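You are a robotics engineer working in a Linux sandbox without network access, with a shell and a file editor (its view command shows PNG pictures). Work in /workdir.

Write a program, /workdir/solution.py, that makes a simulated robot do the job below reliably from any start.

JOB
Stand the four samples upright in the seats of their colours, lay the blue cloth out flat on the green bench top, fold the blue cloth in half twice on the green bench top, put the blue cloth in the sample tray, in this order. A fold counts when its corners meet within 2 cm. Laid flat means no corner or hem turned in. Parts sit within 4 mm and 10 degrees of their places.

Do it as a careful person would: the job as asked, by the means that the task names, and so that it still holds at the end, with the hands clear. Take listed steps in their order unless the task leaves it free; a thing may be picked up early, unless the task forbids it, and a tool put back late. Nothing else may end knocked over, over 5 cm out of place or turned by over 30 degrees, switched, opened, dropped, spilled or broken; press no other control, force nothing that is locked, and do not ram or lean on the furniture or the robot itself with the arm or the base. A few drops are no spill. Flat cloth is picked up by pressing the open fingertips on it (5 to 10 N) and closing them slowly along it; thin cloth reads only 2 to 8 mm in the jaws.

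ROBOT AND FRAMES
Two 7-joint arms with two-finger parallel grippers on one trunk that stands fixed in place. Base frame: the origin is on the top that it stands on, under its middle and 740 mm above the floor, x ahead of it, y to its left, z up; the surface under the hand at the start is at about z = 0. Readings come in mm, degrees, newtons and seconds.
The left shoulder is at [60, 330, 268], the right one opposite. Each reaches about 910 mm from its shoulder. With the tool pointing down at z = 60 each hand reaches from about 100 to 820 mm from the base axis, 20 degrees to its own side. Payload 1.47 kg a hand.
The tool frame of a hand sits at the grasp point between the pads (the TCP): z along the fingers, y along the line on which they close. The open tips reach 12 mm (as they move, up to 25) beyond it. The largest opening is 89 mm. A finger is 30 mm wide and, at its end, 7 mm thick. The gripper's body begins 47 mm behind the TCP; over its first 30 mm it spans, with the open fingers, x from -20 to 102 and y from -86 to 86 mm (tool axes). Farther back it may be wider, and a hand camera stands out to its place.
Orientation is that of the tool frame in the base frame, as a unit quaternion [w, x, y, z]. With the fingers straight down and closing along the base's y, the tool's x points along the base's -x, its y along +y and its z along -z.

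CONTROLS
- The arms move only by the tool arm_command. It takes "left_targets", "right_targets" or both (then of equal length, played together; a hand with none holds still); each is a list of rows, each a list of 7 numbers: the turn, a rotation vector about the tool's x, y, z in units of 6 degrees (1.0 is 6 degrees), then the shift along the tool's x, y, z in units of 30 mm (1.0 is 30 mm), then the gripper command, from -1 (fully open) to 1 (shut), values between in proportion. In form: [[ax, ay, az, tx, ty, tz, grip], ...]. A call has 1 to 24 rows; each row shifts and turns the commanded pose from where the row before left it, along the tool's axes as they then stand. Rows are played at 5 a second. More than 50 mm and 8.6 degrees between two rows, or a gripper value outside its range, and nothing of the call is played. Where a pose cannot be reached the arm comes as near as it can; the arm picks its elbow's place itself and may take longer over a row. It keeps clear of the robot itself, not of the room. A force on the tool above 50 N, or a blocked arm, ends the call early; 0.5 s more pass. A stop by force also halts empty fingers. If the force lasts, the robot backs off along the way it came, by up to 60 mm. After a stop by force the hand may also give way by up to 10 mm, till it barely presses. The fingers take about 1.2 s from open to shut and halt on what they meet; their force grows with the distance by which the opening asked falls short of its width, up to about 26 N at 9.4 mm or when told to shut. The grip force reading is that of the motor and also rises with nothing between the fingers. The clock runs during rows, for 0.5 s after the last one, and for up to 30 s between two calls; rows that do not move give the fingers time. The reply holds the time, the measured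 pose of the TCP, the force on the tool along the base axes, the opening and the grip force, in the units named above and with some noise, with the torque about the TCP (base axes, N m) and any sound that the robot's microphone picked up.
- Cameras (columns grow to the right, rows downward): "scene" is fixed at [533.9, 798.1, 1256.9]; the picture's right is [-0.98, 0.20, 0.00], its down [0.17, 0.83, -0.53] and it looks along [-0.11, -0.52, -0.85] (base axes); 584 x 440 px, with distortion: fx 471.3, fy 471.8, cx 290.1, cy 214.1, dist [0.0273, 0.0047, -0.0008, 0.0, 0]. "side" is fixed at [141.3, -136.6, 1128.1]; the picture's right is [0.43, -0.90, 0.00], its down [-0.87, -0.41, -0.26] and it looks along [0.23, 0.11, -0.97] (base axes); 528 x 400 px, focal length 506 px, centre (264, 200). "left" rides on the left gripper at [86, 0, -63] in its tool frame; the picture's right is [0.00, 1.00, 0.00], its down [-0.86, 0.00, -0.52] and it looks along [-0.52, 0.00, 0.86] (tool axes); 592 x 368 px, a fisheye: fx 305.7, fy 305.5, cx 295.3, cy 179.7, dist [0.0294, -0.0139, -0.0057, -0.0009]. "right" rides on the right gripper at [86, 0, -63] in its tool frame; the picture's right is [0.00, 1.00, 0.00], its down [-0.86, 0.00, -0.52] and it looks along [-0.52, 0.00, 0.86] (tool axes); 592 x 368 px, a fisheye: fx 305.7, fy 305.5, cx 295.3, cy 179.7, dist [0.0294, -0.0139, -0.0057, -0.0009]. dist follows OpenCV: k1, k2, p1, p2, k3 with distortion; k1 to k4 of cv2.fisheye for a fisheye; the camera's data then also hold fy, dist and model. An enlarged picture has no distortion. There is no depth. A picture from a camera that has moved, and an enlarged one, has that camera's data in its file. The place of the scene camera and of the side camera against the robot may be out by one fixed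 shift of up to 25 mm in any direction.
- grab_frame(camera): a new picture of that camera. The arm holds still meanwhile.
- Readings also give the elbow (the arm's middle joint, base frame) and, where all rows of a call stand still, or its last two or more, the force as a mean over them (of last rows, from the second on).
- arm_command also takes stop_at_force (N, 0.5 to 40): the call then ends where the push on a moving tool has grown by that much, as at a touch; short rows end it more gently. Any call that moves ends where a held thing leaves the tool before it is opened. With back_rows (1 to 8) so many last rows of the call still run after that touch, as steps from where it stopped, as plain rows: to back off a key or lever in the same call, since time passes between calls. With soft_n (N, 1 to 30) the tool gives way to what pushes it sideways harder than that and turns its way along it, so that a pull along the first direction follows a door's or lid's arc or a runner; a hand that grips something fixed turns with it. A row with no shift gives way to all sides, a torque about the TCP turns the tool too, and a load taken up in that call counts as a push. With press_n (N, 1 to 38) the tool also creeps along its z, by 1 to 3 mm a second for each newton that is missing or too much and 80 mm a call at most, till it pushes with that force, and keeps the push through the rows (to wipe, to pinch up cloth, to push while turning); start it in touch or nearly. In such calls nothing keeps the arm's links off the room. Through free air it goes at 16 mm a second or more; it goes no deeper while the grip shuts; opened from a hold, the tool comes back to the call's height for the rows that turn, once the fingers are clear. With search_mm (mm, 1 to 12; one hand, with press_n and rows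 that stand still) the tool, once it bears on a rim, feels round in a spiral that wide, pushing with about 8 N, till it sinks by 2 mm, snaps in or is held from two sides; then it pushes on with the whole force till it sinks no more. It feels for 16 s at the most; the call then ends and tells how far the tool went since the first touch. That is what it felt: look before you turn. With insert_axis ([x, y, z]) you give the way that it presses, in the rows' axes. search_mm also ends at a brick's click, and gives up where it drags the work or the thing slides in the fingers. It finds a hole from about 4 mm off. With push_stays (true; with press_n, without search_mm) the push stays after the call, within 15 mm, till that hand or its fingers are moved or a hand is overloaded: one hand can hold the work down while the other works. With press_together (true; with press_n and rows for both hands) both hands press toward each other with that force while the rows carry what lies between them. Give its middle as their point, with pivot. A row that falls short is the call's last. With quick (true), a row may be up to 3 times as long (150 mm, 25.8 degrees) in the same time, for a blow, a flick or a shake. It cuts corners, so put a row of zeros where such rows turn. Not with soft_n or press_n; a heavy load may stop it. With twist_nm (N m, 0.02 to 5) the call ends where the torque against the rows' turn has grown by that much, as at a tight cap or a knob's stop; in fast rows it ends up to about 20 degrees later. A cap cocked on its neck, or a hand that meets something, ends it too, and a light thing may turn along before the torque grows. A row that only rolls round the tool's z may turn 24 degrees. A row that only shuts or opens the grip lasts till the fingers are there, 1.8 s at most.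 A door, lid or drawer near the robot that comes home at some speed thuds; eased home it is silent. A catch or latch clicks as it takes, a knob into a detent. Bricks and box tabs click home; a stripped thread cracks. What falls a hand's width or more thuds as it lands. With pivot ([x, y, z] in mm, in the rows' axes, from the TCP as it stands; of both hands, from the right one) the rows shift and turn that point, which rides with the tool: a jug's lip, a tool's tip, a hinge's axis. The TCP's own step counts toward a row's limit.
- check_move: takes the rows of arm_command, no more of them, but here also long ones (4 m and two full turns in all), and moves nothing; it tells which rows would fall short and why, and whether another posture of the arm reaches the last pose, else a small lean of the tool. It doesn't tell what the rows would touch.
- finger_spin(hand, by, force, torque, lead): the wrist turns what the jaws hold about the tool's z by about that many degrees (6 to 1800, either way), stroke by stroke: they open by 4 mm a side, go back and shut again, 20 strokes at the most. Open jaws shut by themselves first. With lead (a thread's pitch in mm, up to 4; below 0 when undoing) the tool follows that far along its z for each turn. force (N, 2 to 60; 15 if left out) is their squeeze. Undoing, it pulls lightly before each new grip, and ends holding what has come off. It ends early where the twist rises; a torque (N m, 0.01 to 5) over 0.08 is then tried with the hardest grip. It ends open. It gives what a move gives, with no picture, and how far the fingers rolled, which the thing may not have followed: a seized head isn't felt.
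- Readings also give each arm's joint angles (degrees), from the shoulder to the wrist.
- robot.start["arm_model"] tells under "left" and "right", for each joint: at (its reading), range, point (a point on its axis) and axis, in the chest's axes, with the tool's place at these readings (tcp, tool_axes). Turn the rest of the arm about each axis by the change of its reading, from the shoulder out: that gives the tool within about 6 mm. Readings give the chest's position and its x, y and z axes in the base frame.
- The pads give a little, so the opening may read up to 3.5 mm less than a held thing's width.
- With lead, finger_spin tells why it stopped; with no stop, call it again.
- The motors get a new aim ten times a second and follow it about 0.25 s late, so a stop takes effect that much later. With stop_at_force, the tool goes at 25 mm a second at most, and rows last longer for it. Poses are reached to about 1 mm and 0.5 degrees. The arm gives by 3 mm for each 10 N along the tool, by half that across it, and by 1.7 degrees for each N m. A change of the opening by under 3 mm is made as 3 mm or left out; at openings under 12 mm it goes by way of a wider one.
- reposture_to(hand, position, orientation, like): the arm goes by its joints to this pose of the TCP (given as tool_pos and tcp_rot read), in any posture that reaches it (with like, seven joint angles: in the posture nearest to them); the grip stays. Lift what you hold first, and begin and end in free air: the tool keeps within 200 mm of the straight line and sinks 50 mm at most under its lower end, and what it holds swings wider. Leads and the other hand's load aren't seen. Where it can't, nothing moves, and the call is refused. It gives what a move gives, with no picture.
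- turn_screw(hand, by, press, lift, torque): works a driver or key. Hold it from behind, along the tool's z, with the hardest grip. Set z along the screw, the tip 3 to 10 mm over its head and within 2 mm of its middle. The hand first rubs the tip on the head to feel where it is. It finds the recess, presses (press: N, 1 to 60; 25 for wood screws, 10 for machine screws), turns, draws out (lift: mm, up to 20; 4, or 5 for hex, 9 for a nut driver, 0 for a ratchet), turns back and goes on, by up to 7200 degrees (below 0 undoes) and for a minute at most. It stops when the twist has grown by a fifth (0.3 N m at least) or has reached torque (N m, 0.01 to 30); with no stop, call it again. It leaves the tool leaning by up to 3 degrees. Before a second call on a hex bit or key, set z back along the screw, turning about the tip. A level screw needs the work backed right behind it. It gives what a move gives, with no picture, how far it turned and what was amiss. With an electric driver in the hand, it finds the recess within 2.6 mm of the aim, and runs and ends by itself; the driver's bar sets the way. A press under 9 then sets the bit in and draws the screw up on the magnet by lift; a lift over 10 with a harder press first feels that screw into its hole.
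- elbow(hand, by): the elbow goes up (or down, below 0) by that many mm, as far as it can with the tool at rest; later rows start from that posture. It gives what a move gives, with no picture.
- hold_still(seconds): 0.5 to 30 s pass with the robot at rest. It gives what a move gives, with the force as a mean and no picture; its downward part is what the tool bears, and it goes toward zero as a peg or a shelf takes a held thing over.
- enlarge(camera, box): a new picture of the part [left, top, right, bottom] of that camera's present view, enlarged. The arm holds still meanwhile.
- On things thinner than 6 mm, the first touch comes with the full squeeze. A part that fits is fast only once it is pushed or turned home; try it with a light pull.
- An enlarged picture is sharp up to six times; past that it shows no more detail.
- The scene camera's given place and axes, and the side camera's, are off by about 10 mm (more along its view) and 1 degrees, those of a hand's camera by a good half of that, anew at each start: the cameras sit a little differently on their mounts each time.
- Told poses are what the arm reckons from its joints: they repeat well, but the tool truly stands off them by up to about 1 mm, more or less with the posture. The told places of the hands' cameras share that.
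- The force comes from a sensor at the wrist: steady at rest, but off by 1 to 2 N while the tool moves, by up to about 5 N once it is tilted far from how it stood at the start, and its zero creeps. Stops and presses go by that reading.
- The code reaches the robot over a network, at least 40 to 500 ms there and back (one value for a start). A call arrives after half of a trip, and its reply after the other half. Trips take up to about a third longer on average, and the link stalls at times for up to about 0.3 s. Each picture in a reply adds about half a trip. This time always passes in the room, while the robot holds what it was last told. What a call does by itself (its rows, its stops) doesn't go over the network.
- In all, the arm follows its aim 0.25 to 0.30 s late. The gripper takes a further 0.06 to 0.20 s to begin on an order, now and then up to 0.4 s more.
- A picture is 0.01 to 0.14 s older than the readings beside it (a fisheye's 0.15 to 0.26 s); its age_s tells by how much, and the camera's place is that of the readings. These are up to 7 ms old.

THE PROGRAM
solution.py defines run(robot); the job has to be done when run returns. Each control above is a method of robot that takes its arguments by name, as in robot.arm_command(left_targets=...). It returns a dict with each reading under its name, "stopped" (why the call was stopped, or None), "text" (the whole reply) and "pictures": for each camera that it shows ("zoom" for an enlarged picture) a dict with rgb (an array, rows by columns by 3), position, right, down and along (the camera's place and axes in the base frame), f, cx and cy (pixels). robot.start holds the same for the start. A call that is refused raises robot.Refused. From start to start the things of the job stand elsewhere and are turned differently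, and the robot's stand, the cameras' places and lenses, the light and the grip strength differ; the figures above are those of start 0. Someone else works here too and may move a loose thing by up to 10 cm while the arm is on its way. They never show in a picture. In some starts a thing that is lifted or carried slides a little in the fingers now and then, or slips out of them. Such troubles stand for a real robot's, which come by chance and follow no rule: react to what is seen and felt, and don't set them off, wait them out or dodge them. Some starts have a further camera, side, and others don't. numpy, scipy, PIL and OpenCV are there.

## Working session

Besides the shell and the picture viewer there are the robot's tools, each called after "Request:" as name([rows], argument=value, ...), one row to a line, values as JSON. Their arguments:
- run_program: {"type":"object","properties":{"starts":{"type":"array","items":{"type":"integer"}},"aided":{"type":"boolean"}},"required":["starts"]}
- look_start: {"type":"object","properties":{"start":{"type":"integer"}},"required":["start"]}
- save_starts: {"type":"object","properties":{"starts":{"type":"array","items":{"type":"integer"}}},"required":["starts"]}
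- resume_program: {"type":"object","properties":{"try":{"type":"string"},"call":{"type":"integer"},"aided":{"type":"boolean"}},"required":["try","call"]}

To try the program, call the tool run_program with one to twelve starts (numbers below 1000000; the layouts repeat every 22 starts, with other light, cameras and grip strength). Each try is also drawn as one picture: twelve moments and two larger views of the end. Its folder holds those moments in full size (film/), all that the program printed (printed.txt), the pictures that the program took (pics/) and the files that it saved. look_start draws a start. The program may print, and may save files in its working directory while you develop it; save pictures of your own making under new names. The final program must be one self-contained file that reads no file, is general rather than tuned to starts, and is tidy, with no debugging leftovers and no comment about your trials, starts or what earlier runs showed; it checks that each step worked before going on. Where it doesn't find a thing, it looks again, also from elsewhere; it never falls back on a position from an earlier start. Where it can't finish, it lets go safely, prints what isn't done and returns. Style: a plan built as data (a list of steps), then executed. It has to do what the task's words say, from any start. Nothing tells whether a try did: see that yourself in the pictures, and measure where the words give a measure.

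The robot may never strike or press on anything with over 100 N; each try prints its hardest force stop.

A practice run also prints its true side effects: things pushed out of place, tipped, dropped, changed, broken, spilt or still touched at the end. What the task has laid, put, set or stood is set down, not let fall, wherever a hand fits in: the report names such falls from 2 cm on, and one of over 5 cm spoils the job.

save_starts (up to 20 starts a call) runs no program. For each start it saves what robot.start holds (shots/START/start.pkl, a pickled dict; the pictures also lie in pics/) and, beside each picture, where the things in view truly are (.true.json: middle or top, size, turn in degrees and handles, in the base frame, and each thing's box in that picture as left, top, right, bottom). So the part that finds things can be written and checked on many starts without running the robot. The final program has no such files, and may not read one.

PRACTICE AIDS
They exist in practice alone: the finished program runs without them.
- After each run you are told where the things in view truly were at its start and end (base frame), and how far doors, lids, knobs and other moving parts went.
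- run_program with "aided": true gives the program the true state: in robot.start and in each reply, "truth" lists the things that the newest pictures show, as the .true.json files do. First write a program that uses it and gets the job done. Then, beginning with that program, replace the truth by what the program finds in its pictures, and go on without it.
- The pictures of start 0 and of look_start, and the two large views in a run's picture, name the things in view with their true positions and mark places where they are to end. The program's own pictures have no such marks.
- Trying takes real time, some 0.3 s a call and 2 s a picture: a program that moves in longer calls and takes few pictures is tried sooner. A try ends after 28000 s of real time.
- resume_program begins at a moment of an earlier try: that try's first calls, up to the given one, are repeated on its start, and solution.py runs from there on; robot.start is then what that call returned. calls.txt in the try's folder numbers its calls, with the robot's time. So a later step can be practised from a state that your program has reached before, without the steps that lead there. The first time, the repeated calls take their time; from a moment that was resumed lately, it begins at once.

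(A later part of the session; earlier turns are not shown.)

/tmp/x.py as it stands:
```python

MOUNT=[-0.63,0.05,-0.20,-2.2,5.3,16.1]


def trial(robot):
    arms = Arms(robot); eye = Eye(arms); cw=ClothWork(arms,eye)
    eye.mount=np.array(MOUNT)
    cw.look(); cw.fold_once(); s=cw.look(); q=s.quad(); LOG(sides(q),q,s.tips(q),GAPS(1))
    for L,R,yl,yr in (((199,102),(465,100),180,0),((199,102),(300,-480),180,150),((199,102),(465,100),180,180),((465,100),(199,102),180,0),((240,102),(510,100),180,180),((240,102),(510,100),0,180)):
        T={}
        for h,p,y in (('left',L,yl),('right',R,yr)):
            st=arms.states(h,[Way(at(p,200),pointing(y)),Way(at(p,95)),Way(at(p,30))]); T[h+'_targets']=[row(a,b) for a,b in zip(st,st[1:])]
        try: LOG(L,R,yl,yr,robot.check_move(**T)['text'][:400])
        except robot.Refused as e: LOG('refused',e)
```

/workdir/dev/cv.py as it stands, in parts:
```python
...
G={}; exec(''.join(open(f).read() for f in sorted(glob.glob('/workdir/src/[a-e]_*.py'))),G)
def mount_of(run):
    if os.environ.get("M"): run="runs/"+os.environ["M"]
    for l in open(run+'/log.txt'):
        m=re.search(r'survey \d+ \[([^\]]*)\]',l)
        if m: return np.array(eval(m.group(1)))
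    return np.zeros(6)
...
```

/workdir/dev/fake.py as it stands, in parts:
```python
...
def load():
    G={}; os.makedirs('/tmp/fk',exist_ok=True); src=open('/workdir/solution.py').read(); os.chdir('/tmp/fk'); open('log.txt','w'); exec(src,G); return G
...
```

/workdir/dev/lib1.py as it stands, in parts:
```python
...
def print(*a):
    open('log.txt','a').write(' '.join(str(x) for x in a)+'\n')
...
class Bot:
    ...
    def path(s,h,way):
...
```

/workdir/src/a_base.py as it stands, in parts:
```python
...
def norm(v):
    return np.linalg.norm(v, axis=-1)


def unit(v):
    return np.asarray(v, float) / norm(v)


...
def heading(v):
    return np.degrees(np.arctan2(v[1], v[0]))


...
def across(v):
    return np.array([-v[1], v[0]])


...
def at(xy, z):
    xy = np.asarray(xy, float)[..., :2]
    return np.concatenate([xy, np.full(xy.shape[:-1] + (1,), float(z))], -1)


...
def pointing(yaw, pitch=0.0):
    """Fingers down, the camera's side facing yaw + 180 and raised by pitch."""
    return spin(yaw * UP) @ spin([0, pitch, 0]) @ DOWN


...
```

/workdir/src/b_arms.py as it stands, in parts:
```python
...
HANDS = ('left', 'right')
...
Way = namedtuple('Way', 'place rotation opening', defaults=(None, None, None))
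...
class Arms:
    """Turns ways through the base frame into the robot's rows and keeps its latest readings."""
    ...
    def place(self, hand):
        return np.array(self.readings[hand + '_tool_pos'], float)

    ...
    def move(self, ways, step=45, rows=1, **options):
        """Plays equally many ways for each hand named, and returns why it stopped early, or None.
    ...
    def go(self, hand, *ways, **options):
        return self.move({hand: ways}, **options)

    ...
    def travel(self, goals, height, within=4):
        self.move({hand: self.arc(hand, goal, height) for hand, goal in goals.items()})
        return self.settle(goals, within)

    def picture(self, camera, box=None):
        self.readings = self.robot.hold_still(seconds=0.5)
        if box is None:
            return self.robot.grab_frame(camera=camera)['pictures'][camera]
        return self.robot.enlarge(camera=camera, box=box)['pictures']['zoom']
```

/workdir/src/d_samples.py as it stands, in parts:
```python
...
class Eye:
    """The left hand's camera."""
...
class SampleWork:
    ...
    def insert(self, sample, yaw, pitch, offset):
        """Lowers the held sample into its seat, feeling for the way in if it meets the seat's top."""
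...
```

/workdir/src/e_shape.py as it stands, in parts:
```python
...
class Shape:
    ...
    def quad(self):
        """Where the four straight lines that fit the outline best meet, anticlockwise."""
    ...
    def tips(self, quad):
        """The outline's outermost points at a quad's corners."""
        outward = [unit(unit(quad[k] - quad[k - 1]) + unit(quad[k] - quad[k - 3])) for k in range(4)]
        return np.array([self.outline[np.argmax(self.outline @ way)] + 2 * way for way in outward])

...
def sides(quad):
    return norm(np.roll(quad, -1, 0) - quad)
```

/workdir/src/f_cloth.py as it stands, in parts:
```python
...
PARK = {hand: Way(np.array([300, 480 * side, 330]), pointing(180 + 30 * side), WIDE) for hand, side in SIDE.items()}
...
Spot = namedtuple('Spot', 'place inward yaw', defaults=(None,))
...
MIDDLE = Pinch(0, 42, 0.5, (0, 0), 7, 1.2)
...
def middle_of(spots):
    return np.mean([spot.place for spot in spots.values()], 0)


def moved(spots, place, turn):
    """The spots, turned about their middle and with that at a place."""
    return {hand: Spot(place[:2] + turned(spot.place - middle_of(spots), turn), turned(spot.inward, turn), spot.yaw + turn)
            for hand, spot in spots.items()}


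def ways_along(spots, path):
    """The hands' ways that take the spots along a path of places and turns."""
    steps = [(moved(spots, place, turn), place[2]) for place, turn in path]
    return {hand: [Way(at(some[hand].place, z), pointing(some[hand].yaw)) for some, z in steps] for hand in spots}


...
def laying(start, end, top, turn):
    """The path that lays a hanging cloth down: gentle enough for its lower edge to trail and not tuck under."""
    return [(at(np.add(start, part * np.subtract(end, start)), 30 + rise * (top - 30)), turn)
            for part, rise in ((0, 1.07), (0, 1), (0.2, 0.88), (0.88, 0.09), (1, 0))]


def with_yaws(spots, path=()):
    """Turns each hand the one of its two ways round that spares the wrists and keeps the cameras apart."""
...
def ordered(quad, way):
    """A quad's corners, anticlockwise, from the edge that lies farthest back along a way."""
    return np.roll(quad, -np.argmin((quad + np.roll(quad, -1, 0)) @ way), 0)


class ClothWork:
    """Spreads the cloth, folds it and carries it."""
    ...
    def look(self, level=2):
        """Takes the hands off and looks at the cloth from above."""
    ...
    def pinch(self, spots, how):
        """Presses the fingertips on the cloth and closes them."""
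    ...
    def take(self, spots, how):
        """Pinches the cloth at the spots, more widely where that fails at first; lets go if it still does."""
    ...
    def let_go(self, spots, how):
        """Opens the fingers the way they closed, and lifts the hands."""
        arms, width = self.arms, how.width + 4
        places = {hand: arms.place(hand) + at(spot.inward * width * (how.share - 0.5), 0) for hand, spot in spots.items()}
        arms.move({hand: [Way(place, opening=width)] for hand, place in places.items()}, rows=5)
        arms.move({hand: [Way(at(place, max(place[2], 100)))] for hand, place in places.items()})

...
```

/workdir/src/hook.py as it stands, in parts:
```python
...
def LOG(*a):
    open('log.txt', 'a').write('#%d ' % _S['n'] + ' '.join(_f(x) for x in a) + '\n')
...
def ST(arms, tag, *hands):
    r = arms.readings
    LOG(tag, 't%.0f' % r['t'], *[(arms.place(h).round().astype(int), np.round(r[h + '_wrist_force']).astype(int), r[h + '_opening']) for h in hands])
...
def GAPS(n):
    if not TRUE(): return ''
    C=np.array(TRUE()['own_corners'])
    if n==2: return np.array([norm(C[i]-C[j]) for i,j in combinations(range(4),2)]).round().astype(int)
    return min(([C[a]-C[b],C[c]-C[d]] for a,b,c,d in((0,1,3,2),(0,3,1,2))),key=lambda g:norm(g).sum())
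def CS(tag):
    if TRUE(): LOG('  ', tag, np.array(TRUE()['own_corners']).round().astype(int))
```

```bash
cd /workdir && cat src/c_tray.py src/d_samples.py
```

```text
# ---------------------------------------------------------------- the tray and its samples

def lathe(*profile):
    """A round body from (height, radius) pairs, as a list of level outlines."""
    return [at(radius * toward(np.arange(0, 360, 10)), z) for z, radius in profile]


def block(half, rounding, *heights):
    round_ = toward(np.arange(5, 360, 10))
    return [at(np.sign(round_) * (half - rounding) + rounding * round_, z) for z in heights]


FLOOR, RIM = 4, 27
TRAY_OUTLINE = np.array([[-116, -196], [116, -196], [116, 136], [-116, 136]])

# colour; sample and seat as outlines; the seat's place in the tray's frame;
# the width and the fingertips' height at the grip; the turn after which the sample looks the same
Sample = namedtuple('Sample', 'name colour body seat_colour seat place width grip_height period')
SAMPLES = [
    Sample('end cap', 'black', lathe((4, 13), (6.5, 13), (12, 10), (22.5, 7.8), (27.5, 4.2)),
           'black', lathe((4, 3.25), (15, 3.25)), (87, -160), 17, 15, 0),
    Sample('runner', 'red', lathe((4, 9.5), (7, 9.5), (10, 8.25), (24, 8.25), (29, 12.75), (34.5, 12.75)),
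           'red', lathe((4, 4.75), (25, 4.75)), (-29, -160), 25, 24, 0),
    Sample('ferrule', 'brass', lathe((9, 5.5), (15, 7), (27, 6.75), (39, 5.5), (47, 4.7)),
           'brass', lathe((4, 12), (18, 12)), (29, -160), 14, 24, 0),
    Sample('handle', 'green',
           block(13.25, 8, 4) + block(13.5, 8, 18, 34) + block(12.75, 8, 48) + lathe((48, 10), (54.5, 10)),
           'deep green', block(18, 0.5, 4, 17), (-87, -160), 27, 30, 90),
]


class Tray(namedtuple('Tray', 'origin yaw')):
    """The tray's frame: its origin is the middle of the floor, the seats lie along -y."""

    def to_base(self, points):
        return self.origin + turned(points, self.yaw)

    def to_tray(self, points):
        return turned(np.asarray(points)[..., :2] - self.origin, -self.yaw)

    def rim(self, margin=0):
        return at(self.to_base(np.array([[-1, -1], [1, -1], [1, 1], [-1, 1]]) * [116 + margin, 136 + margin]), RIM)


def colours(view):
    """How much each pixel is of each sample's colour, and of none, taking the tray as white."""
    rgb = cv2.GaussianBlur(view.rgb.astype(np.float32), (0, 0), 0.8)
    light = rgb.min(-1)
    rgb = rgb / np.median(rgb[light >= np.percentile(light, 85)], 0) + 0.03
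    r, g, b = np.moveaxis(rgb, -1, 0)
    warm, yellow = (r - g) / (r + g), (g - b) / (g + b)
    share = {'red': ramp(warm, 0.1, 0.3) * (1 - ramp(yellow, 0.15, 0.25)),
             'brass': ramp(yellow, 0.07, 0.23) * ramp(warm, -0.04, 0.02),
             'green': ramp(-warm, 0.03, 0.15), 'deep green': ramp(-warm, 0.12, 0.3)}
    share['black'] = (1 - ramp(rgb.max(-1), 0.22, 0.5)) * (1 - np.max(list(share.values()), 0))
    share['any'] = np.max(list(share.values()), 0)
    share['dark'] = 1 - rgb.min(-1)
    return share


def mid_height(body):
    return (body[0][0, 2] + body[-1][0, 2]) / 2


def match_outline(view, inside, outside, bodies, guess, yaw, reach, blur, screen=None):
    """Where, within reach, the bodies' outline best parts much of one image from little of another."""
    level, step = mid_height(bodies[0]), blur / 3
    solids = [hull(view.cast(np.vstack(pair) @ spin(yaw * UP).T + at(guess, 0), level))
              for body in bodies for pair in zip(body, body[1:])]
    half = np.abs(np.vstack(solids) - guess).max() + 3 * blur
    stencil = Grid(guess, half, step)
    depth = depth_inside(stencil.fill(*solids), step)
    band = depth * np.exp(-(depth / blur) ** 2 / 2)
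    if screen is not None:
        band *= 1 - 0.99 * stencil.fill(view.cast(screen, level))
    grid = Grid(guess, half + reach, step)
    inner, outer = (correlate(view.plan(grid, level, image), side / side.sum())
                    for image, side in ((inside, np.maximum(band, 0)), (outside, np.minimum(band, 0))))
    return grid.peak(np.where(norm(grid.points() - guess) <= reach, inner - outer, -1))


def locate(view, share, colour, bodies, guess, yaw, reach, screen=None):
    """The place of upright bodies of a colour, perhaps partly behind a screen, and their match, up to 1."""
    own = share[colour] + share['black'] * (colour == 'green')
    place, score = match_outline(view, own, share['any'], bodies, guess, yaw, reach, 3, screen)
    if norm(place - guess) > 8:
        place, score = match_outline(view, own, share['any'], bodies, place, yaw, 12, 3, screen)
    for reach in (4, 2):
        place, _ = match_outline(view, share['dark'], share['dark'], bodies, place, yaw, reach, 1, screen)
    return place, score


def tray_outline(view):
    """The middle and the heading (up to half a turn) of the best white rectangle, and its contrast."""
    grid = Grid([250, 500], 520, 5)
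    rgb = view.plan(grid, 15).astype(np.float32)
    light = rgb.min(-1)
    bench = np.median(light[rgb[..., 1] > 1.15 * rgb[..., ::2].max(-1)])
    light = ramp(light, 1.1 * bench, 1.6 * bench)
    stencil, best = Grid([0, 0], 230, 5), (None, 0, -np.inf)
    for yaw in range(0, 180, 3):
        depth = depth_inside(stencil.fill(turned(TRAY_OUTLINE - TRAY_OUTLINE.mean(0), yaw)), 5)
        inner, outer = (depth > 0) & (depth < 30), (depth < 0) & (depth > -20)
        match = correlate(light, inner / inner.sum() - outer / outer.sum())
        match[(np.abs(grid.points() - [250, 500]) > 330).any(-1)] = -np.inf
        middle, contrast = grid.peak(np.maximum(match, -1))
        if contrast > best[2]:
            best = middle, yaw, contrast
    return best


def adjust(sightings, mount, tray, places):
    """Fits the camera's mount, the tray's pose and the samples' places to the sightings.

    A sighting is a picture, a sample's name or a seat's place in the tray, its height and the ray to it.
    """
    def unpack(x):
        return x[:6], Tray(x[6:8], x[8]), dict(zip(places, x[9:].reshape(-1, 2)))

    def errors(x):
        mount_, tray_, places_ = unpack(x)
        out = [mount_ / [0.7, 0.7, 0.7, 5, 5, 8], (x - start)[6:] / 100]
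        for picture, key, level, ray in sightings:
            view = View(picture, mount_)
            place = places_[key] if key in places_ else tray_.to_base(key)
            out.append((view.cast(view.eye + view.axes @ ray, level) - place) / (norm(ray) / 700))
        return np.concatenate(out)

    start = np.r_[mount, tray.origin, tray.yaw, np.ravel(list(places.values()))]
    return unpack(least_squares(errors, start, loss='cauchy', f_scale=2).x)


def clearance(obstacles, place, rotation, opening):
    """The least distance from the points to the fingers and the gripper's body."""
    points = (obstacles - place) @ rotation
    points[:, 1] = abs(points[:, 1])
    tip, half = tip_reach(opening), opening / 2
    boxes = [((-15, half, -47), (15, half + thick, tip - back)) for back, thick in ((0, 7), (6, 13), (18, 22))]
    boxes.append(((-20, 0, -130), (102, 86, -47)))
    return min(norm(np.maximum(0, np.maximum(low - points, points - high))).min() for low, high in boxes)


def grip_pose(sample, place, yaw, pitch):
    """The TCP's pose that has the sample's axis between the pads, with the tips at the grip's height."""
    rotation = pointing(yaw, pitch)
    return at(place, sample.grip_height + 12) - rotation[:, 2] * (tip_reach(sample.width) - 12), rotation


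class Eye:
    """The left hand's camera."""

    def __init__(self, arms):
        self.arms = arms
        self.mount = np.zeros(6)
        self.lens = None

    def hover(self, spot, height, turn=0, pitch=20, nearest=300, other=None):
        """Brings the camera over a spot, or as near to it as is easy for the arm, and the other hand to its goal."""
        offset = spot - SHOULDER['left']
        spot = SHOULDER['left'] + unit(offset) * max(norm(offset), nearest)
        rotation = pointing(heading(offset) + 180 + turn, pitch)
        goals = {'left': Way(at(spot, height) - rotation @ CAMERA, rotation, WIDE)}
        self.arms.travel(goals | ({'right': other} if other else {}), 200, within=15)

    def look(self):
        self.lens = self.arms.picture('left')
        return View(self.lens, self.mount)

    def zoom(self, point, radius):
        """An enlarged view of what lies within the radius of a point."""
        rotation = self.arms.rotation('left')
        right, down, along = (rotation @ spin([0, -31.1, 0]) @ spin(90 * UP)).T
        now = dict(self.lens, position=self.arms.place('left') + rotation @ CAMERA, right=right, down=down, along=along)
        rim = View(now, self.mount).pixels(point + at(radius * toward(np.arange(0, 360, 30)), 0))
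        size = np.array(self.lens['rgb'].shape[1::-1])
        half = min(np.ptp(rim, axis=0).max(), size[1]) / 2
        middle = np.clip((rim.min(0) + rim.max(0)) / 2, half, size - half)
        return View(self.arms.picture('left', [int(v) for v in (*(middle - half), *(middle + half))]), self.mount)


class SampleWork:
    """Finds the tray and its samples, and stands each sample in its seat."""

    def __init__(self, arms, eye):
        self.arms, self.eye = arms, eye
        self.tray = None
        self.places = {}
        self.yaws = {}
        self.seated = set()

    def landmark(self, sample):
        """The colour and the bodies that are to be seen at a sample's seat."""
        if sample.name in self.seated:
            return sample.colour, [sample.body, sample.seat]
        return sample.seat_colour, [sample.seat]

    def locate_seat(self, view, share, sample, reach):
        screen = self.tray.rim(2) if reach < 20 else None
        return locate(view, share, *self.landmark(sample), self.tray.to_base(sample.place), self.tray.yaw, reach, screen)

    def locate_loose(self, view, share, sample, reach):
        return locate(view, share, sample.colour, [sample.body], self.places[sample.name], self.yaws[sample.name], reach)

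    def find_tray(self):
        """Looks for the tray from high up, and tells its ends apart by the seats."""
        for bearing, radius in ((45, 390), (75, 360), (15, 390), (45, 520)):
            self.eye.hover(SHOULDER['left'] + radius * toward(bearing), 690 if radius < 400 else 600, pitch=18)
            middle, yaw, contrast = tray_outline(self.eye.look())
            LOG('outline', middle, yaw, contrast)  #dev
            if contrast < 0.25:
                continue
            self.eye.hover(middle, 540)
            view = self.eye.zoom(at(middle, 15), 230)
            share = colours(view)
            trays = [Tray(middle - turned(TRAY_OUTLINE.mean(0), a), a) for a in (yaw, yaw + 180)]
            scores = [np.mean([locate(view, share, *self.landmark(s), tray.to_base(s.place), tray.yaw, 40)[1]
                               for s in SAMPLES]) for tray in trays]
            LOG('ends', scores)  #dev
            if max(scores) > 0.4:
                self.tray = trays[np.argmax(scores)]
                return view
        raise Failure('the sample tray was not found')

    def survey(self):
        """Measures the tray and the loose samples from three sides, and the camera's mount with them."""
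        pictures = [self.find_tray().picture]
        middle = self.tray.to_base([0, -80])
        for turn in (-85, 85):
            self.eye.hover(middle, 340, turn, nearest=220)
            pictures.append(self.eye.zoom(at(middle, 15), 165).picture)
        shares = [colours(View(picture)) for picture in pictures]
        loose = [s for s in SAMPLES if s.name not in self.seated]
        self.yaws = {s.name: self.tray.yaw for s in loose}
        self.places = {}
        for sample in loose:
            place, score = locate(View(pictures[0], self.eye.mount), shares[0], sample.colour, [sample.body],
                                  self.tray.to_base([0, -30]), self.tray.yaw, 210)
            LOG('sample', sample.name, place, score)  #dev
            if score > 0.5:
                self.places[sample.name] = place
        for reach in (40, 6):
            sightings = []
            for picture, share in zip(pictures, shares):
                sightings += self.sight(View(picture, self.eye.mount), share, reach)
            self.eye.mount, self.tray, self.places = adjust(sightings, self.eye.mount, self.tray, self.places)
            for sample in loose:
                if sample.period and sample.name in self.places:
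                    self.yaws[sample.name] = self.find_yaw(sample, pictures, shares)
        LOG('survey', len(sightings), self.eye.mount, self.tray, self.places, self.yaws)  #dev

    def sight(self, view, share, reach):
        """The lines of sight to the seats and to the loose samples that a view shows."""
        found = [(s.place, self.landmark(s)[1][0], *self.locate_seat(view, share, s, reach)) for s in SAMPLES]
        found += [(s.name, s.body, *self.locate_loose(view, share, s, reach)) for s in SAMPLES if s.name in self.places]
        return [(view.picture, key, mid_height(body), (at(place, mid_height(body)) - view.eye) @ view.axes)
                for key, body, place, score in found if score > 0.5]

    def find_yaw(self, sample, pictures, shares):
        yaws = self.tray.yaw + np.arange(0, sample.period, 10)
        fits = [sum(match_outline(View(picture, self.eye.mount), share['green'], share['green'], [sample.body],
                                  self.places[sample.name], yaw, 4, 1.2)[1]
                    for picture, share in zip(pictures, shares)) for yaw in yaws]
        return heading(fits @ toward(yaws * 360 / sample.period)) * sample.period / 360

    def obstacles(self, held):
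        """Points on everything near the tray that the hand has to keep clear of."""
        rim = self.tray.rim(-1)
        points = [*np.linspace(rim, np.roll(rim, 1, 0), 50)]
        points += [ring + at(SHOULDER['left'], 0) for ring in lathe(*((z, 70) for z in range(20, 260, 30)))]
        for sample in SAMPLES:
            if sample is not held:
                seat = self.tray.to_base(sample.place)
                for body, place in ((sample.seat, seat), (sample.body, self.places.get(sample.name, seat))):
                    points += [ring @ spin(self.tray.yaw * UP).T + at(place, 0) for ring in body]
        return np.vstack(points)

    def choose_grip(self, sample):
        """The yaw against the sample and the pitch that leave most room, both for taking and for seating it."""
        obstacles = self.obstacles(sample)
        ends = ((self.places[sample.name], self.yaws[sample.name], sample.width + 24),
                (self.tray.to_base(sample.place), self.tray.yaw, sample.width + 8))

        def cost(grip):
            total = abs(grip[1]) / 2
            for place, yaw, opening in ends:
                pose = grip_pose(sample, place, yaw + grip[0], grip[1])
                cramped = max(0, 205 - norm(wrist('left', *pose)))
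                turn = abs(twist('left', *pose))
                tight = max(0, 7 - clearance(obstacles, *pose, opening))
                total += 3 * cramped + tight ** 2 + turn / 30 + max(0, turn - 130)
            return total

        best = min(product(range(0, 360, sample.period or 10), range(0, -31, -5)), key=cost)
        LOG('grip', sample.name, best, cost(best))  #dev
        return best

    def see_seat(self, sample):
        """Looks at a seat from where the hand is: how far it is from its known place, or None."""
        known = self.tray.to_base(sample.place)
        view = self.eye.zoom(at(known, 15), 55)
        seen, score = self.locate_seat(view, colours(view), sample, 12)
        LOG('seat', sample.name, (seen - known) @ self.arms.rotation('left')[:2, :2], score)  #dev
        return seen - known if score > 0.4 and norm(seen - known) < 9 else None

    def shift_tray(self, by):
        self.tray = Tray(self.tray.origin + by, self.tray.yaw)
        self.places = {name: place + by for name, place in self.places.items()}

    def holds(self, sample):
        return abs(self.arms.opening('left') - sample.width) < 4

    def take(self, sample, yaw, pitch):
        """Grips a standing sample and lifts it: how far along the pads it sits from their middle, or None."""
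        arms, known = self.arms, self.places[sample.name]
        place, rotation = grip_pose(sample, known, yaw, pitch)
        arms.travel({'left': Way(place + 70 * UP, rotation, sample.width + 24)}, 130)
        view = self.eye.zoom(at(known, mid_height(sample.body)), 55)
        seen, score = self.locate_loose(view, colours(view), sample, 12)
        LOG('hover', sample.name, (seen - known) @ rotation[:2, :2], score)  #dev
        if score < 0.5 or norm(seen - known) > 9:
            return None
        goal = Way(place + at(seen - known, 0), rotation)
        blocked = arms.go('left', Way(goal.place + 45 * UP, rotation)) or arms.go('left', goal, stop_at_force=6)
        if not blocked and arms.settle({'left': goal}, 0.7) < 3:
            offset = (goal.place - arms.place('left'))[:2] @ toward(yaw)
            arms.go('left', Way(opening=sample.width + 4), Way(opening=0), rows=4)
            ST(arms, 'gripped', 'left')  #dev
            if self.holds(sample):
                arms.shift('left', 65 * UP, step=20)
                return offset if self.holds(sample) else None
            arms.go('left', Way(opening=sample.width + 24), rows=4)
        arms.shift('left', 70 * UP)
        return None

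    def insert(self, sample, yaw, pitch, offset):
        """Lowers the held sample into its seat, feeling for the way in if it meets the seat's top."""
        arms = self.arms
        place, rotation = grip_pose(sample, self.tray.to_base(sample.place) - offset * toward(yaw), yaw, pitch)
        arms.travel({'left': Way(place + 75 * UP, rotation)}, 0)
        moved = self.see_seat(sample)
        if moved is None:
            return False
        self.shift_tray(moved)
        place += at(moved, 0)
        over = Way(place + (sample.seat[-1][0, 2] - FLOOR + 6) * UP, rotation)
        arms.go('left', over, Way(), step=20)
        arms.settle({'left': over}, 0.5)
        if not self.holds(sample):
            return False
        arms.go('left', Way(place - UP, rotation), step=3, stop_at_force=4)
        ST(arms, 'lowered', 'left'); LOG('   off', arms.place('left') - place)  #dev
        if arms.place('left')[2] > place[2] + 4:
            arms.go('left', Way(), rows=4, press_n=8, search_mm=4, insert_axis=(rotation.T @ -UP).tolist())
            ST(arms, 'SEARCHED', 'left'); LOG('   off', arms.place('left') - place, arms.readings['stopped'])  #dev
        return arms.place('left')[2] <= place[2] + 4

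    def release(self, sample):
        self.arms.go('left', Way(opening=self.arms.opening('left') + 8), Way(), rows=3)
        self.arms.shift('left', 70 * UP, step=20)

    def stand(self, sample):
        for attempt in range(4):
            if attempt or self.tray is None:
                self.survey()
            if sample.name not in self.places:
                LOG('LOST', TRUE({'end cap': 'black end cap', 'runner': 'red runner', 'ferrule': 'brass ferrule', 'handle': 'green handle'}[sample.name]))  #dev
                raise Failure(f'the {sample.name} was not found')
            turn, pitch = self.choose_grip(sample)
            offset = self.take(sample, self.yaws[sample.name] + turn, pitch)
            if offset is not None and self.insert(sample, self.tray.yaw + turn, pitch, offset):
                self.release(sample)
                self.seated.add(sample.name)
                del self.places[sample.name]
                self.see_seat(sample)
                return
            ST(self.arms, 'FAILED', 'left')  #dev
            if self.holds(sample):
                raise Failure('held')
            self.arms.shift('left', 60 * UP, opening=WIDE)
        raise Failure(f'the {sample.name} is not in its seat')
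```

```bash
cd /workdir && cat src/hook.py build.sh dev/x.sh dev/e26.py dev/c2.py dev/fz.py dev/cl.sh; ls dev; grep -n "FOLD" dev/f_cloth_old.txt | head -20
```

```text
import pickle, time, traceback, os
_T0 = time.time(); _S = {'n': 0, 'truth': {}, 'pic': 0}
def _f(x):
    if isinstance(x, np.ndarray): return '[' + ','.join(_f(v) for v in x) + ']'
    if isinstance(x, (float, np.floating)): return ('%.2f' if abs(x) < 2 else '%.1f' if abs(x) < 100 else '%.0f') % x
    if isinstance(x, dict): return '{' + ' '.join('%s:%s' % (k, _f(v)) for k, v in x.items()) + '}'
    if isinstance(x, (list, tuple)): return '(' + ','.join(_f(v) for v in x) + ')'
    return str(x)
def LOG(*a):
    open('log.txt', 'a').write('#%d ' % _S['n'] + ' '.join(_f(x) for x in a) + '\n')
def TRUE(name='blue cloth'):
    return _S['truth'].get(name)
def CLOTH():
    c = TRUE()
    return c and (np.array(c['own_corners']).astype(int).tolist(), c['lies_open'], c['top_z'])
def ST(arms, tag, *hands):
    r = arms.readings
    LOG(tag, 't%.0f' % r['t'], *[(arms.place(h).round().astype(int), np.round(r[h + '_wrist_force']).astype(int), r[h + '_opening']) for h in hands])
def CHECK(arms, paths, options):
    r = arms.readings
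    if r['stopped'] and 'stop_at_force' not in options: LOG('  STOPPED', r['stopped'])
    elif not r['stopped'] and 'short' in r['text']: LOG('  TEXT', [l for l in r['text'].split(chr(10)) if 'short' in l][0][:330])
    elif not r['stopped'] and 'press_n' not in options and not any(arms.ahead.values()):
        for h, p in paths.items():
            e = norm(arms.place(h) - p[-1, :3])
            if e > 8: LOG('  short', round(e), h, p[-1, :4], np.round(r[h + '_joint angles']).astype(int))
class _Proxy:
    def __init__(s, robot):
        s._r = robot; s.start = robot.start; s.Refused = robot.Refused; s._take(robot.start)
    def _take(s, r):
        for t in r.get('truth') or []:
            if 'centre' in t: _S['truth'][t['name']] = t
    def __getattr__(s, name):
        def f(**k):
            r = getattr(s._r, name)(**k); _S['n'] += 1; s._take(r)
            if name in ('grab_frame', 'enlarge'):
                pic = r['pictures'].get('zoom') or r['pictures'][k['camera']]
                pickle.dump({'pic': pic, 'truth': dict(_S['truth']), 'state': {a: b for a, b in r.items() if a != 'pictures'}}, open('p%03d.pkl' % _S['n'], 'wb'))
                cv2.imwrite('p%03d.jpg' % _S['n'], pic['rgb'][:, :, ::-1], [1, 93])
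            return r
        return f
_run = globals().get('trial') or run
def run(robot):
    try: _run(_Proxy(robot))
    except Exception: LOG('CRASH', traceback.format_exc()[-900:])
    LOG('END real %.0f' % (time.time() - _T0))
def near_truth(p):
    if not TRUE(): return ''
    C=np.array(TRUE()['own_corners'])[:,:2]; d=norm(C-p); return '%d@%d'%(d.argmin(),d.min())
def GAPS(n):
    if not TRUE(): return ''
    C=np.array(TRUE()['own_corners'])
    if n==2: return np.array([norm(C[i]-C[j]) for i,j in combinations(range(4),2)]).round().astype(int)
    return min(([C[a]-C[b],C[c]-C[d]] for a,b,c,d in((0,1,3,2),(0,3,1,2))),key=lambda g:norm(g).sum())
def CS(tag):
    if TRUE(): LOG('  ', tag, np.array(TRUE()['own_corners']).round().astype(int))
# sh build.sh [trial.py]  -> development solution.py ; sh build.sh final -> tidy solution.py
cd /workdir
if [ "$1" = final ]; then cat src/[a-g]_*.py | grep -v '#dev$' > solution.py
else cat src/[a-g]_*.py $1 src/hook.py > solution.py; fi
python -c "compile(open('solution.py').read(),'s','exec')"
# sh dev/x.sh exp.py run "PARAMS"
cd /workdir; M=$(grep -h survey runs/$2/log.txt | head -1 | grep -oE '\[[^]]*\]' | head -1)
(echo; echo "MOUNT=$M"; echo "$3"; cat dev/$1) > /tmp/x.py; sh build.sh /tmp/x.py

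def trial(robot):
    arms = Arms(robot); eye = Eye(arms); cw=ClothWork(arms,eye)
    eye.mount=np.array(MOUNT)
    cw.look(); cw.fold_once(); s=cw.look(); q=s.quad(); LOG(sides(q),q,s.tips(q),GAPS(1))
    for L,R,yl,yr in (((199,102),(465,100),180,0),((199,102),(300,-480),180,150),((199,102),(465,100),180,180),((465,100),(199,102),180,0),((240,102),(510,100),180,180),((240,102),(510,100),0,180)):
        T={}
        for h,p,y in (('left',L,yl),('right',R,yr)):
            st=arms.states(h,[Way(at(p,200),pointing(y)),Way(at(p,95)),Way(at(p,30))]); T[h+'_targets']=[row(a,b) for a,b in zip(st,st[1:])]
        try: LOG(L,R,yl,yr,robot.check_move(**T)['text'][:400])
        except robot.Refused as e: LOG('refused',e)

def trial(robot):
    arms = Arms(robot); eye = Eye(arms); work = SampleWork(arms, eye); cw=ClothWork(arms,eye)
    arms.move({'left': [Way(at(arms.place('left'), 380))], 'right': [PARK['right']]})
    work.survey()
    cw.spread(); LOG('FLAT')
    if cw.fold(1): cw.fold(2)
"""big views of looks: python dev/fz.py cols width run:call ..."""
import sys; sys.path.insert(0,'/workdir/dev'); from cv import *
ims=[];lab=[]
for a in sys.argv[3:]:
    run,n=a.split(':'); run='runs/'+run
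    d=pickle.load(open('%s/p%03d.pkl'%(run,int(n)),'rb')); v=G['View'](d['pic'],mount_of(run)); S=G['Shape'](v)
    c=(S.outline.min(0)+S.outline.max(0))/2; h=np.ptp(S.outline,axis=0).max()/2+20
    o=draw(v,d,(c[0]-h,c[0]+h,c[1]-h,c[1]+h),h/350,False); o=np.clip((o.astype(float)-40)*1.4,0,255).astype(np.uint8); ims.append(o); lab.append(a[4:])
    print(a,np.array(d['truth']['blue cloth']['own_corners']).astype(int).tolist(),S.quad().round().astype(int).tolist())
mont(ims,'/workdir/v/m.png',int(sys.argv[1]),int(sys.argv[2]),lab)
for r in "$@"; do echo "== $r"; grep -vE '^#[0-9]+ (outline|ends|sample|survey|grip|hover|seat|gripped|lowered|  off) ' $r/log.txt | sed -E 's/\(\(\(.*\)\),/(/; s/; the commanded pose.*//; s/stopped in //' | cut -c1-${W:-200}; done
c1.py
c2.py
cl.sh
cv.py
e1.py
e10.py
e11.py
e12.py
e13.py
e14.py
e15.py
e16.py
e17.py
e18.py
e19.py
e2.py
e20.py
e21.py
e22.py
e23.py
e24.py
e25.py
e26.py
e3.py
e4.py
e5.py
e6.py
e7.py
e8.py
e9.py
f_cloth_old.txt
fake.py
fv.sh
fz.py
geo.py
kin.py
lg.sh
lib0.py
lib1.py
mont.py
ortho.py
r1.py
r2.py
sum.sh
t1.py
t2.py
t3.py
t4.py
t5.py
t6.py
t7.py
tip.py
x.sh
20:FOLDS = {1: Fold((1, 0), ONE_HEM, 26, 32, 24, 28, 64, (LENGTH / 2, BREADTH)),
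22:FOLD_ARC = ((0.1, 0.25), (0.3, 0.7), (0.5, 0.97), (0.62, 0.94), (0.74, 0.84), (0.85, 0.66), (0.94, 0.4), (0.985, 0.18))
297:        fold, arms = FOLDS[number], self.arms
310:        path = [*((part, 26 + rise * radius) for part, rise in FOLD_ARC), (1, fold.height)]
321:        LOG('FOLD', number, sides(quad), shape.shortfall(quad), GAPS(number))  #dev
```

```bash
cd /workdir && cat runs/044_start3/log.txt | cut -c1-300; sed -n 10,26p dev/f_cloth_old.txt; cat dev/cv.py | head -40; grep -h "FLAT" -B3 runs/04[0-2]_*/log.txt | cut -c1-200
```

```text
#5 look 1.01 (((208,150,1),(209,-156,1),(589,-172,1),(593,136,1)),0.97,13.0)
#10 pinched t231 ([402,125,26],[0,0,6],2.0) ([400,-148,26],[1,-1,7],2.0)
#10    taken [[226,153,1],[228,-160,1],[580,-173,1],[578,139,1]]
#12 laid t240 ([580,-17,31],[0,0,0],2.0) ([387,-211,31],[0,0,-1],2.0)
#12    laid [[471,129,8],[252,-93,1],[245,-103,1],[467,117,7]]
#19 look 0.52 (((470,129,8),(253,-93,1),(245,-103,1),(467,117,7)),0.51,15.0)
#19 [195,315,195,323] [[242,-102],[385,-235],[608,-12.6],[471,127]] [[247,-105],[386,-235],[609,-13.0],[476,128]] ([3.0,12.0,1.00],[8.0,10.0,0.00])
#20 (199,102) (465,100) 180 0 right hand would fall short: row 1, 2, 3 (row 1: the arm would meet the other arm; short by 54.0 mm and 13.0 degrees; another posture of the arm reaches the last pose)
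#21 (199,102) (300,-480) 180 150 every row is in reach
#22 (199,102) (465,100) 180 180 every row is in reach
#23 (465,100) (199,102) 180 0 right hand would fall short: row 1, 2, 3 (row 1: the arm would meet the robot's body; short by 101.0 mm and 25.0 degrees; another posture of the arm reaches the last pose)
#24 (240,102) (510,100) 180 180 every row is in reach
#25 (240,102) (510,100) 0 180 every row is in reach
#25 END real 106
Spot = namedtuple('Spot', 'place inward yaw', defaults=(None,))
Pinch = namedtuple('Pinch', 'depth width lean force least')
TOP_LAYER = Pinch(48, 42, (0, 0), 7, 1.2)
ONE_HEM = Pinch(33, 37, (0, 0), 6, 1.2)
TWO_HEMS = Pinch(48, 56, (3, 6), 8, 2.7)
FOUR_HEMS = Pinch(58, 66, (5, 8), 9, 4.9)

# the way that the edge is carried; the fingers land short of the opposite edge, at a height, open,
# then pin the cloth behind the landing and stroke the edge out
Fold = namedtuple('Fold', 'way pinch short height opening pin stroke size')
FOLDS = {1: Fold((1, 0), ONE_HEM, 26, 32, 24, 28, 64, (LENGTH / 2, BREADTH)),
         2: Fold((0, 1), TWO_HEMS, 44, 35, 40, 15, 70, (LENGTH / 2, BREADTH / 2))}
FOLD_ARC = ((0.1, 0.25), (0.3, 0.7), (0.5, 0.97), (0.62, 0.94), (0.74, 0.84), (0.85, 0.66), (0.94, 0.4), (0.985, 0.18))


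def pad_way(spot, opening, z, lean=0):
    """The hand with its inner pad on a spot and its fingertips at the level z."""
"""montage of the cloth looks of runs: python dev/cv.py cols width rundir..."""
import os,sys,glob,pickle,re,numpy as np,cv2
sys.path.insert(0,'/workdir/dev'); from mont import mont
G={}; exec(''.join(open(f).read() for f in sorted(glob.glob('/workdir/src/[a-e]_*.py'))),G)
def mount_of(run):
    if os.environ.get("M"): run="runs/"+os.environ["M"]
    for l in open(run+'/log.txt'):
        m=re.search(r'survey \d+ \[([^\]]*)\]',l)
        if m: return np.array(eval(m.group(1)))
    return np.zeros(6)
def looks(run):
    mt=mount_of(run)
    for l in open(run+'/log.txt'):
        m=re.match(r'#(\d+) look',l)
        if m:
            d=pickle.load(open('%s/p%03d.pkl'%(run,int(m.group(1))),'rb')); yield int(m.group(1)),G['View'](d['pic'],mt),d
def draw(v,d,B=(120,660,-350,190),res=1.6,marks=True):
    X,Y=np.meshgrid(np.arange(B[1],B[0],-res),np.arange(B[3],B[2],-res),indexing='ij')
    uv=v.pixels(np.stack([X,Y,X*0+2],-1)).astype(np.float32)
    o=np.clip(cv2.remap(v.rgb,uv[...,0],uv[...,1],cv2.INTER_LINEAR)[:,:,::-1]*1.5,0,255).astype(np.uint8).copy()
    px=lambda p:(int((B[3]-p[1])/res),int((B[1]-p[0])/res))
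    for k,p in enumerate(d['truth'].get('blue cloth',{}).get('own_corners',[])): cv2.circle(o,px(p),4,(0,0,255),-1); cv2.putText(o,str(k),px((p[0]+5,p[1]-5)),0,0.6,(0,255,255),1)
    if marks:
        S=G['Shape'](v)
        for h in S.hems():
            if h.length>150:
                cv2.line(o,px(h.ends[0]),px(h.ends[1]),(0,255,0) if all(h.cornered) else (0,160,255),2); cv2.putText(o,'%d'%h.length,px(h.points.mean(0)),0,0.55,(0,0,0),2)
    return o
if __name__=='__main__':
    cols=int(sys.argv[1]); ims=[]; lab=[]
    for run in sys.argv[3:]:
        L=list(looks(run))[int(os.environ.get('SKIP',1)):]
        for n,v,d in L: ims.append(draw(v,d)); lab.append('%s #%d'%(run.split('start')[1],n))
        while len(sys.argv)>4 and len(ims)%cols: ims.append(ims[0]*0); lab.append('')
    mont(ims,'/workdir/v/m.png',cols,int(sys.argv[2]),lab)
    try: _run(_Proxy(robot))
         ~~~~^^^^^^^^^^^^^^^
  File "solution.py", line 1124, in trial
    cw.spread(); LOG('FLAT')
--
    try: _run(_Proxy(robot))
         ~~~~^^^^^^^^^^^^^^^
  File "solution.py", line 1124, in trial
    cw.spread(); LOG('FLAT')
--
    try: _run(_Proxy(robot))
         ~~~~^^^^^^^^^^^^^^^
  File "solution.py", line 1124, in trial
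    cw.spread(); LOG('FLAT')
--
    try: _run(_Proxy(robot))
         ~~~~^^^^^^^^^^^^^^^
  File "solution.py", line 1124, in trial
    cw.spread(); LOG('FLAT')
--
    try: _run(_Proxy(robot))
         ~~~~^^^^^^^^^^^^^^^
  File "solution.py", line 1137, in trial
    cw.spread(); LOG('FLAT')
--
#114 laid t248 ([202,120,30],[0,0,0],2.0) ([202,-157,30],[0,0,-1],2.3)
#121 look 0.98 (((183,137,1),(181,-172,1),(531,-184,1),(535,124,1)),0.94,12.0)
#121 quad [308,375,311,371] [6.5,8.4,3.2,0.43] [0,0,0,0] 5.4 (0@5,1@7,2@17,3@14) -90.8
#121 FLAT
--
#124 quad [309,388,313,388] [3.4,15.3,0.55,6.7] [0.00,0.00,0.00,2.2] 8.3 (2@1,3@21,0@1,1@5) -90.6
#134 look 1.03 (((560,-179,8),(562,131,1),(176,138,1),(193,-167,1)),0.98,16.0)
#134 quad [310,389,313,389] [3.5,15.8,0.84,5.9] [0,0,0,0] 8.6 (2@1,3@22,0@1,1@4) -90.7
#134 FLAT
--
    try: _run(_Proxy(robot))
         ~~~~^^^^^^^^^^^^^^^
  File "solution.py", line 1137, in trial
    cw.spread(); LOG('FLAT')
```

```bash
cd /workdir && cat > /tmp/sh.py <<'E'
import glob,re,numpy as np
for f in sorted(glob.glob('runs/*/log.txt')):
    last=None
    for l in open(f):
        m=re.match(r'#(\d+) look [\d.]+ \((\(\(.*\)\)),([\d.]+),',l)
        if m and float(m[3])>0.945:
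            C=np.array(eval(m[2]))[:,:2].astype(float)
            a=(C[1]-C[0]+C[2]-C[3])/2; b=(C[3]-C[0]+C[2]-C[1])/2
            s=np.degrees(np.arcsin(a@b/np.linalg.norm(a)/np.linalg.norm(b)))
            print(f[5:-8],m[1],m[3],'sides',np.linalg.norm(np.roll(C,-1,0)-C,axis=1).round(),'shear %.1f'%s,'up' if np.cross(np.r_[a,0],np.r_[b,0])[2]>0 else 'down','head %.1f %.1f'%(np.degrees(np.arctan2(a[1],a[0])),np.degrees(np.arctan2(b[1],b[0]))))
E
python /tmp/sh.py
```

```text
041_start0 5 0.96 sides [300. 372. 311. 384.] shear 1.0 down head 88.3 -0.7
041_start0 20 0.96 sides [299. 374. 305. 378.] shear 1.7 down head 90.0 1.7
041_start0 35 0.96 sides [287. 374. 309. 380.] shear 3.7 down head 88.8 2.4
041_start0 50 0.96 sides [295. 367. 299. 383.] shear 2.9 down head 92.4 5.3
041_start0 65 0.95 sides [288. 361. 307. 367.] shear 2.8 down head 93.7 6.5
041_start0 80 0.97 sides [290. 372. 297. 385.] shear 4.0 down head 177.6 91.5
041_start0 95 0.96 sides [296. 372. 302. 393.] shear 3.5 down head 175.9 89.4
041_start0 110 0.98 sides [287. 378. 295. 389.] shear 3.6 down head 177.5 91.1
042_start3 96 0.97 sides [306. 380. 308. 385.] shear 2.0 up head -90.3 -2.2
042_start3 106 0.97 sides [306. 380. 308. 387.] shear 1.8 up head -90.5 -2.2
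042_start4 124 0.98 sides [309. 386. 305. 366.] shear 2.8 up head 91.3 178.5
042_start4 134 0.98 sides [310. 386. 305. 367.] shear 2.8 up head 91.4 178.6
042_start7 144 0.96 sides [292. 383. 287. 373.] shear 3.8 up head -177.4 -91.2
042_start7 160 0.97 sides [288. 383. 300. 379.] shear 3.9 up head 91.5 177.6
043_start3 5 0.97 sides [306. 380. 308. 385.] shear 2.0 up head -90.3 -2.2
044_start3 5 0.97 sides [306. 380. 308. 385.] shear 2.0 up head -90.3 -2.2
```

```bash
cd /workdir && python - <<'E'
import pickle,glob,sys
sys.path.insert(0,'dev')
from cv import *
d=pickle.load(open('runs/044_start3/p019.pkl','rb')); print(d['truth']['blue cloth'])
for run,n in (('041_start0',5),('041_start0',20),('041_start0',35),('041_start0',50),('041_start0',80),('041_start0',110),('042_start3',96),('042_start4',134),('042_start7',144),('042_start7',160)):
    d=pickle.load(open('runs/%s/p%03d.pkl'%(run,n),'rb'))
    import os
    os.environ['M']='024_start0' if run[:3]=='041' else run
    v=G['View'](d['pic'],mount_of('runs/'+run)); S=G['Shape'](v); q=S.quad(); C=np.array(d['truth']['blue cloth']['own_corners'])[:,:2]
    idx=[np.linalg.norm(q-c,axis=1).argmin() for c in C]; q=q[idx]; T=S.tips(S.quad())[idx]
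    def sh(C):
        a=(C[1]-C[0]+C[2]-C[3])/2; b=(C[3]-C[0]+C[2]-C[1])/2
        return np.degrees(np.arcsin(a@b/np.linalg.norm(a)/np.linalg.norm(b)))
    print(run,n,'true %.1f quad %.1f tips %.1f'%(sh(C),sh(q),sh(T)),np.linalg.norm(q-C,axis=1).round(),np.linalg.norm(T-C,axis=1).round(),np.array(d['truth']['blue cloth']['own_corners'])[:,2])
E
ls runs/044_start3
```

```text
{'name': 'blue cloth', 'centre': [425.0, -52.0, 2.0], 'corners': [[470.0, 129.0, 8.0], [245.0, -103.0, 1.0], [383.0, -231.0, 14.0], [605.0, -12.0, 10.0]], 'top_z': 15.0, 'own_corners': [[470.0, 129.0, 8.0], [253.0, -93.0, 1.0], [245.0, -103.0, 1.0], [467.0, 117.0, 7.0]], 'lies_open': 0.51}
041_start0 5 true 1.0 quad -0.8 tips -0.2 [11.  7. 12.  8.] [13. 12.  6.  9.] [ 4. 19.  1. 12.]
041_start0 20 true 1.7 quad 0.1 tips 0.4 [9. 7. 7. 7.] [12.  9.  4. 12.] [ 4. 20.  1. 13.]
041_start0 35 true 3.7 quad 1.5 tips 2.3 [ 9. 21.  9.  9.] [10. 22.  5. 11.] [14.  9.  1. 14.]
041_start0 50 true 2.9 quad 0.8 tips 1.4 [ 8. 18.  9.  5.] [10. 19.  5.  8.] [9. 9. 4. 4.]
041_start0 80 true 4.0 quad 0.1 tips 1.7 [ 6. 12. 12. 19.] [ 2.  9. 11. 12.] [1. 9. 1. 3.]
041_start0 110 true 3.6 quad 0.5 tips 1.8 [15.  8. 10. 20.] [ 5. 11. 11. 13.] [ 1. 12.  1.  2.]
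042_start3 96 true 2.0 quad 1.7 tips 1.5 [5. 2. 8. 4.] [4. 1. 3. 1.] [1. 1. 1. 1.]
042_start4 134 true 2.8 quad 0.0 tips 1.8 [ 2.  5.  1. 22.] [2. 0. 1. 9.] [8. 1. 1. 1.]
042_start7 144 true 3.8 quad 0.7 tips 2.0 [ 9.  3.  3. 29.] [ 3.  1.  1. 15.] [ 1.  1.  4. 33.]
042_start7 160 true 3.9 quad 0.3 tips 2.0 [ 6. 16.  5. 15.] [ 3. 15.  5.  5.] [ 1.  1.  7. 28.]
calls.txt
film
film.png
log.txt
p003.jpg
p003.pkl
p005.jpg
p005.pkl
p017.jpg
p017.pkl
p019.jpg
p019.pkl
pics
printed.txt
solution.py
```

```bash
cd /workdir && cat > dev/e27.py <<'E'

def trial(robot):
    arms = Arms(robot); eye = Eye(arms); cw=ClothWork(arms,eye)
    eye.mount=np.array(MOUNT)
    s=cw.look(); q=ordered(s.quad(),(1,-1)); LOG(q, sides(q), GAPS(1))
    P=(q[0]+q[1])/2; M=(q[2]+q[3])/2; inw=unit(M-P); u=across(inw)   # lay along u
    m=Spot(M-MD*inw, u, heading(inw)+180)
    how=HOW
    p=Spot(P+how.depth*inw+OFF*u, inw if SCOOP else u, heading(u)+(0 if SCOOP else -90))
    if SCOOP: p=with_yaws({'left':p})['left']
    LOG(m,p)
    if not cw.take({'right':m},MIDDLE): return
    def tilted(place,z,yaw,tilt):
        R=pointing(yaw,-tilt); return Way(at(place,z-25)-25*R[:,2],R)
    arms.go('right',tilted(m.place,30,m.yaw,TILT)); ST(arms,'tilted','right')
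    if not cw.pinch({'left':p},how): return
    CS('taken')
    spots={'left':p,'right':m}; c=middle_of(spots)
    start,end=c-SENSE*90*u,c+SENSE*120*u
    path=[(at(c,100),0),(at(c,TOP*1.07),0),*laying(start,end,TOP,0)]
    W=ways_along(spots,path); W['right']=[tilted(w.place[:2],w.place[2],m.yaw,TILT) for w in W['right']]
    arms.move({h:w[:2] for h,w in W.items()},20); ST(arms,'hang',*HANDS); arms.picture('side' if 'side' in robot.start['pictures'] else 'scene'); arms.picture('left'); CS('hang')
    arms.move({h:w[2:] for h,w in W.items()},20); ST(arms,'laid',*HANDS); CS('laid')
    spots=moved(spots,*path[-1])
    cw.let_go({'left':spots['left']},how); arms.travel({'left':PARK['left']},150)
    cw.let_go({'right':spots['right']},MIDDLE)
    s=cw.look(); LOG(sides(s.quad()),GAPS(2))
E
sh dev/x.sh e27.py 042_start3 "MD=17;HOW=TWO_HEMS;OFF=0;SCOOP=1;TILT=20;SENSE=1;TOP=172"
```

```text
(no output)
```

Request:
resume_program(try="044_start3", call=19, aided=true)

```text
start 3: the program ran to its end; ended at 112 s after 34 calls; force stops 0; side effects: none; picture: runs/045_start3/film.png
truly, at the start (base frame, mm): green handle middle [58.0, 554.0, 30.0], turned -161.0 degrees; red runner middle [31.0, 646.0, 20.0], turned -161.0 degrees; brass ferrule middle [114.0, 680.0, 27.0], turned -161.0 degrees; black end cap middle [141.0, 589.0, 16.0], turned -161.0 degrees; blue cloth middle [171.0, -41.0, 23.0], its own corners [[192.0, -47.0, 9.0], [187.0, -146.0, 29.0], [211.0, -95.0, 53.0], [71.0, 73.0, 2.0]], 23% lying open; green bench top top [295.0, 245.0, 0.0], turned -90.0 degrees; sample tray top [95.0, 599.0, 4.0], turned -161.0 degrees; sample tray middle [85.0, 627.0, 14.0], turned -161.0 degrees
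truly, at the end (base frame, mm): green handle middle [58.0, 554.0, 30.0], turned -161.0 degrees; red runner middle [31.0, 646.0, 20.0], turned -161.0 degrees; brass ferrule middle [114.0, 680.0, 27.0], turned -161.0 degrees; black end cap middle [141.0, 589.0, 16.0], turned -161.0 degrees; blue cloth middle [287.0, -30.0, 17.0], its own corners [[290.0, -26.0, 13.0], [301.0, -130.0, 19.0], [328.0, -86.0, 25.0], [191.0, 81.0, 2.0]], 24% lying open; green bench top top [295.0, 245.0, 0.0], turned -90.0 degrees; sample tray top [95.0, 599.0, 4.0], turned -161.0 degrees
```

```bash
cd /workdir && tail -9 runs/044_start3/calls.txt | cut -c1-100; wc -l runs/044_start3/calls.txt
```

```text
113 251.2 s grab_frame
114 252.5 s hold_still
115 252.6 s enlarge
116 252.8 s check_move
117 252.9 s check_move
118 253.1 s check_move
119 253.2 s check_move
120 253.3 s check_move
121 253.4 s check_move
121 runs/044_start3/calls.txt
```

Request:
resume_program(try="044_start3", call=115, aided=true)

```text
start 3: the program ran to its end; ended at 317 s after 35 calls; force stops 0; side effects: none; picture: runs/046_start3/film.png
truly, at the start (base frame, mm): green handle middle [58.0, 554.0, 30.0], turned -161.0 degrees; red runner middle [31.0, 646.0, 20.0], turned -161.0 degrees; brass ferrule middle [114.0, 680.0, 27.0], turned -161.0 degrees; black end cap middle [141.0, 589.0, 16.0], turned -161.0 degrees; blue cloth middle [171.0, -41.0, 23.0], its own corners [[192.0, -47.0, 9.0], [187.0, -146.0, 29.0], [211.0, -95.0, 53.0], [71.0, 73.0, 2.0]], 23% lying open; green bench top top [295.0, 245.0, 0.0], turned -90.0 degrees; sample tray top [95.0, 599.0, 4.0], turned -161.0 degrees; sample tray middle [85.0, 627.0, 14.0], turned -161.0 degrees
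truly, at the end (base frame, mm): green handle middle [58.0, 554.0, 30.0], turned -161.0 degrees; red runner middle [31.0, 646.0, 20.0], turned -161.0 degrees; brass ferrule middle [114.0, 680.0, 27.0], turned -161.0 degrees; black end cap middle [141.0, 589.0, 16.0], turned -161.0 degrees; blue cloth middle [480.0, -7.0, 9.0], its own corners [[405.0, 81.0, 1.0], [356.0, -20.0, 2.0], [344.0, -26.0, 1.0], [407.0, 70.0, 1.0]], 29% lying open; green bench top top [295.0, 245.0, 0.0], turned -90.0 degrees; sample tray top [95.0, 599.0, 4.0], turned -161.0 degrees
```

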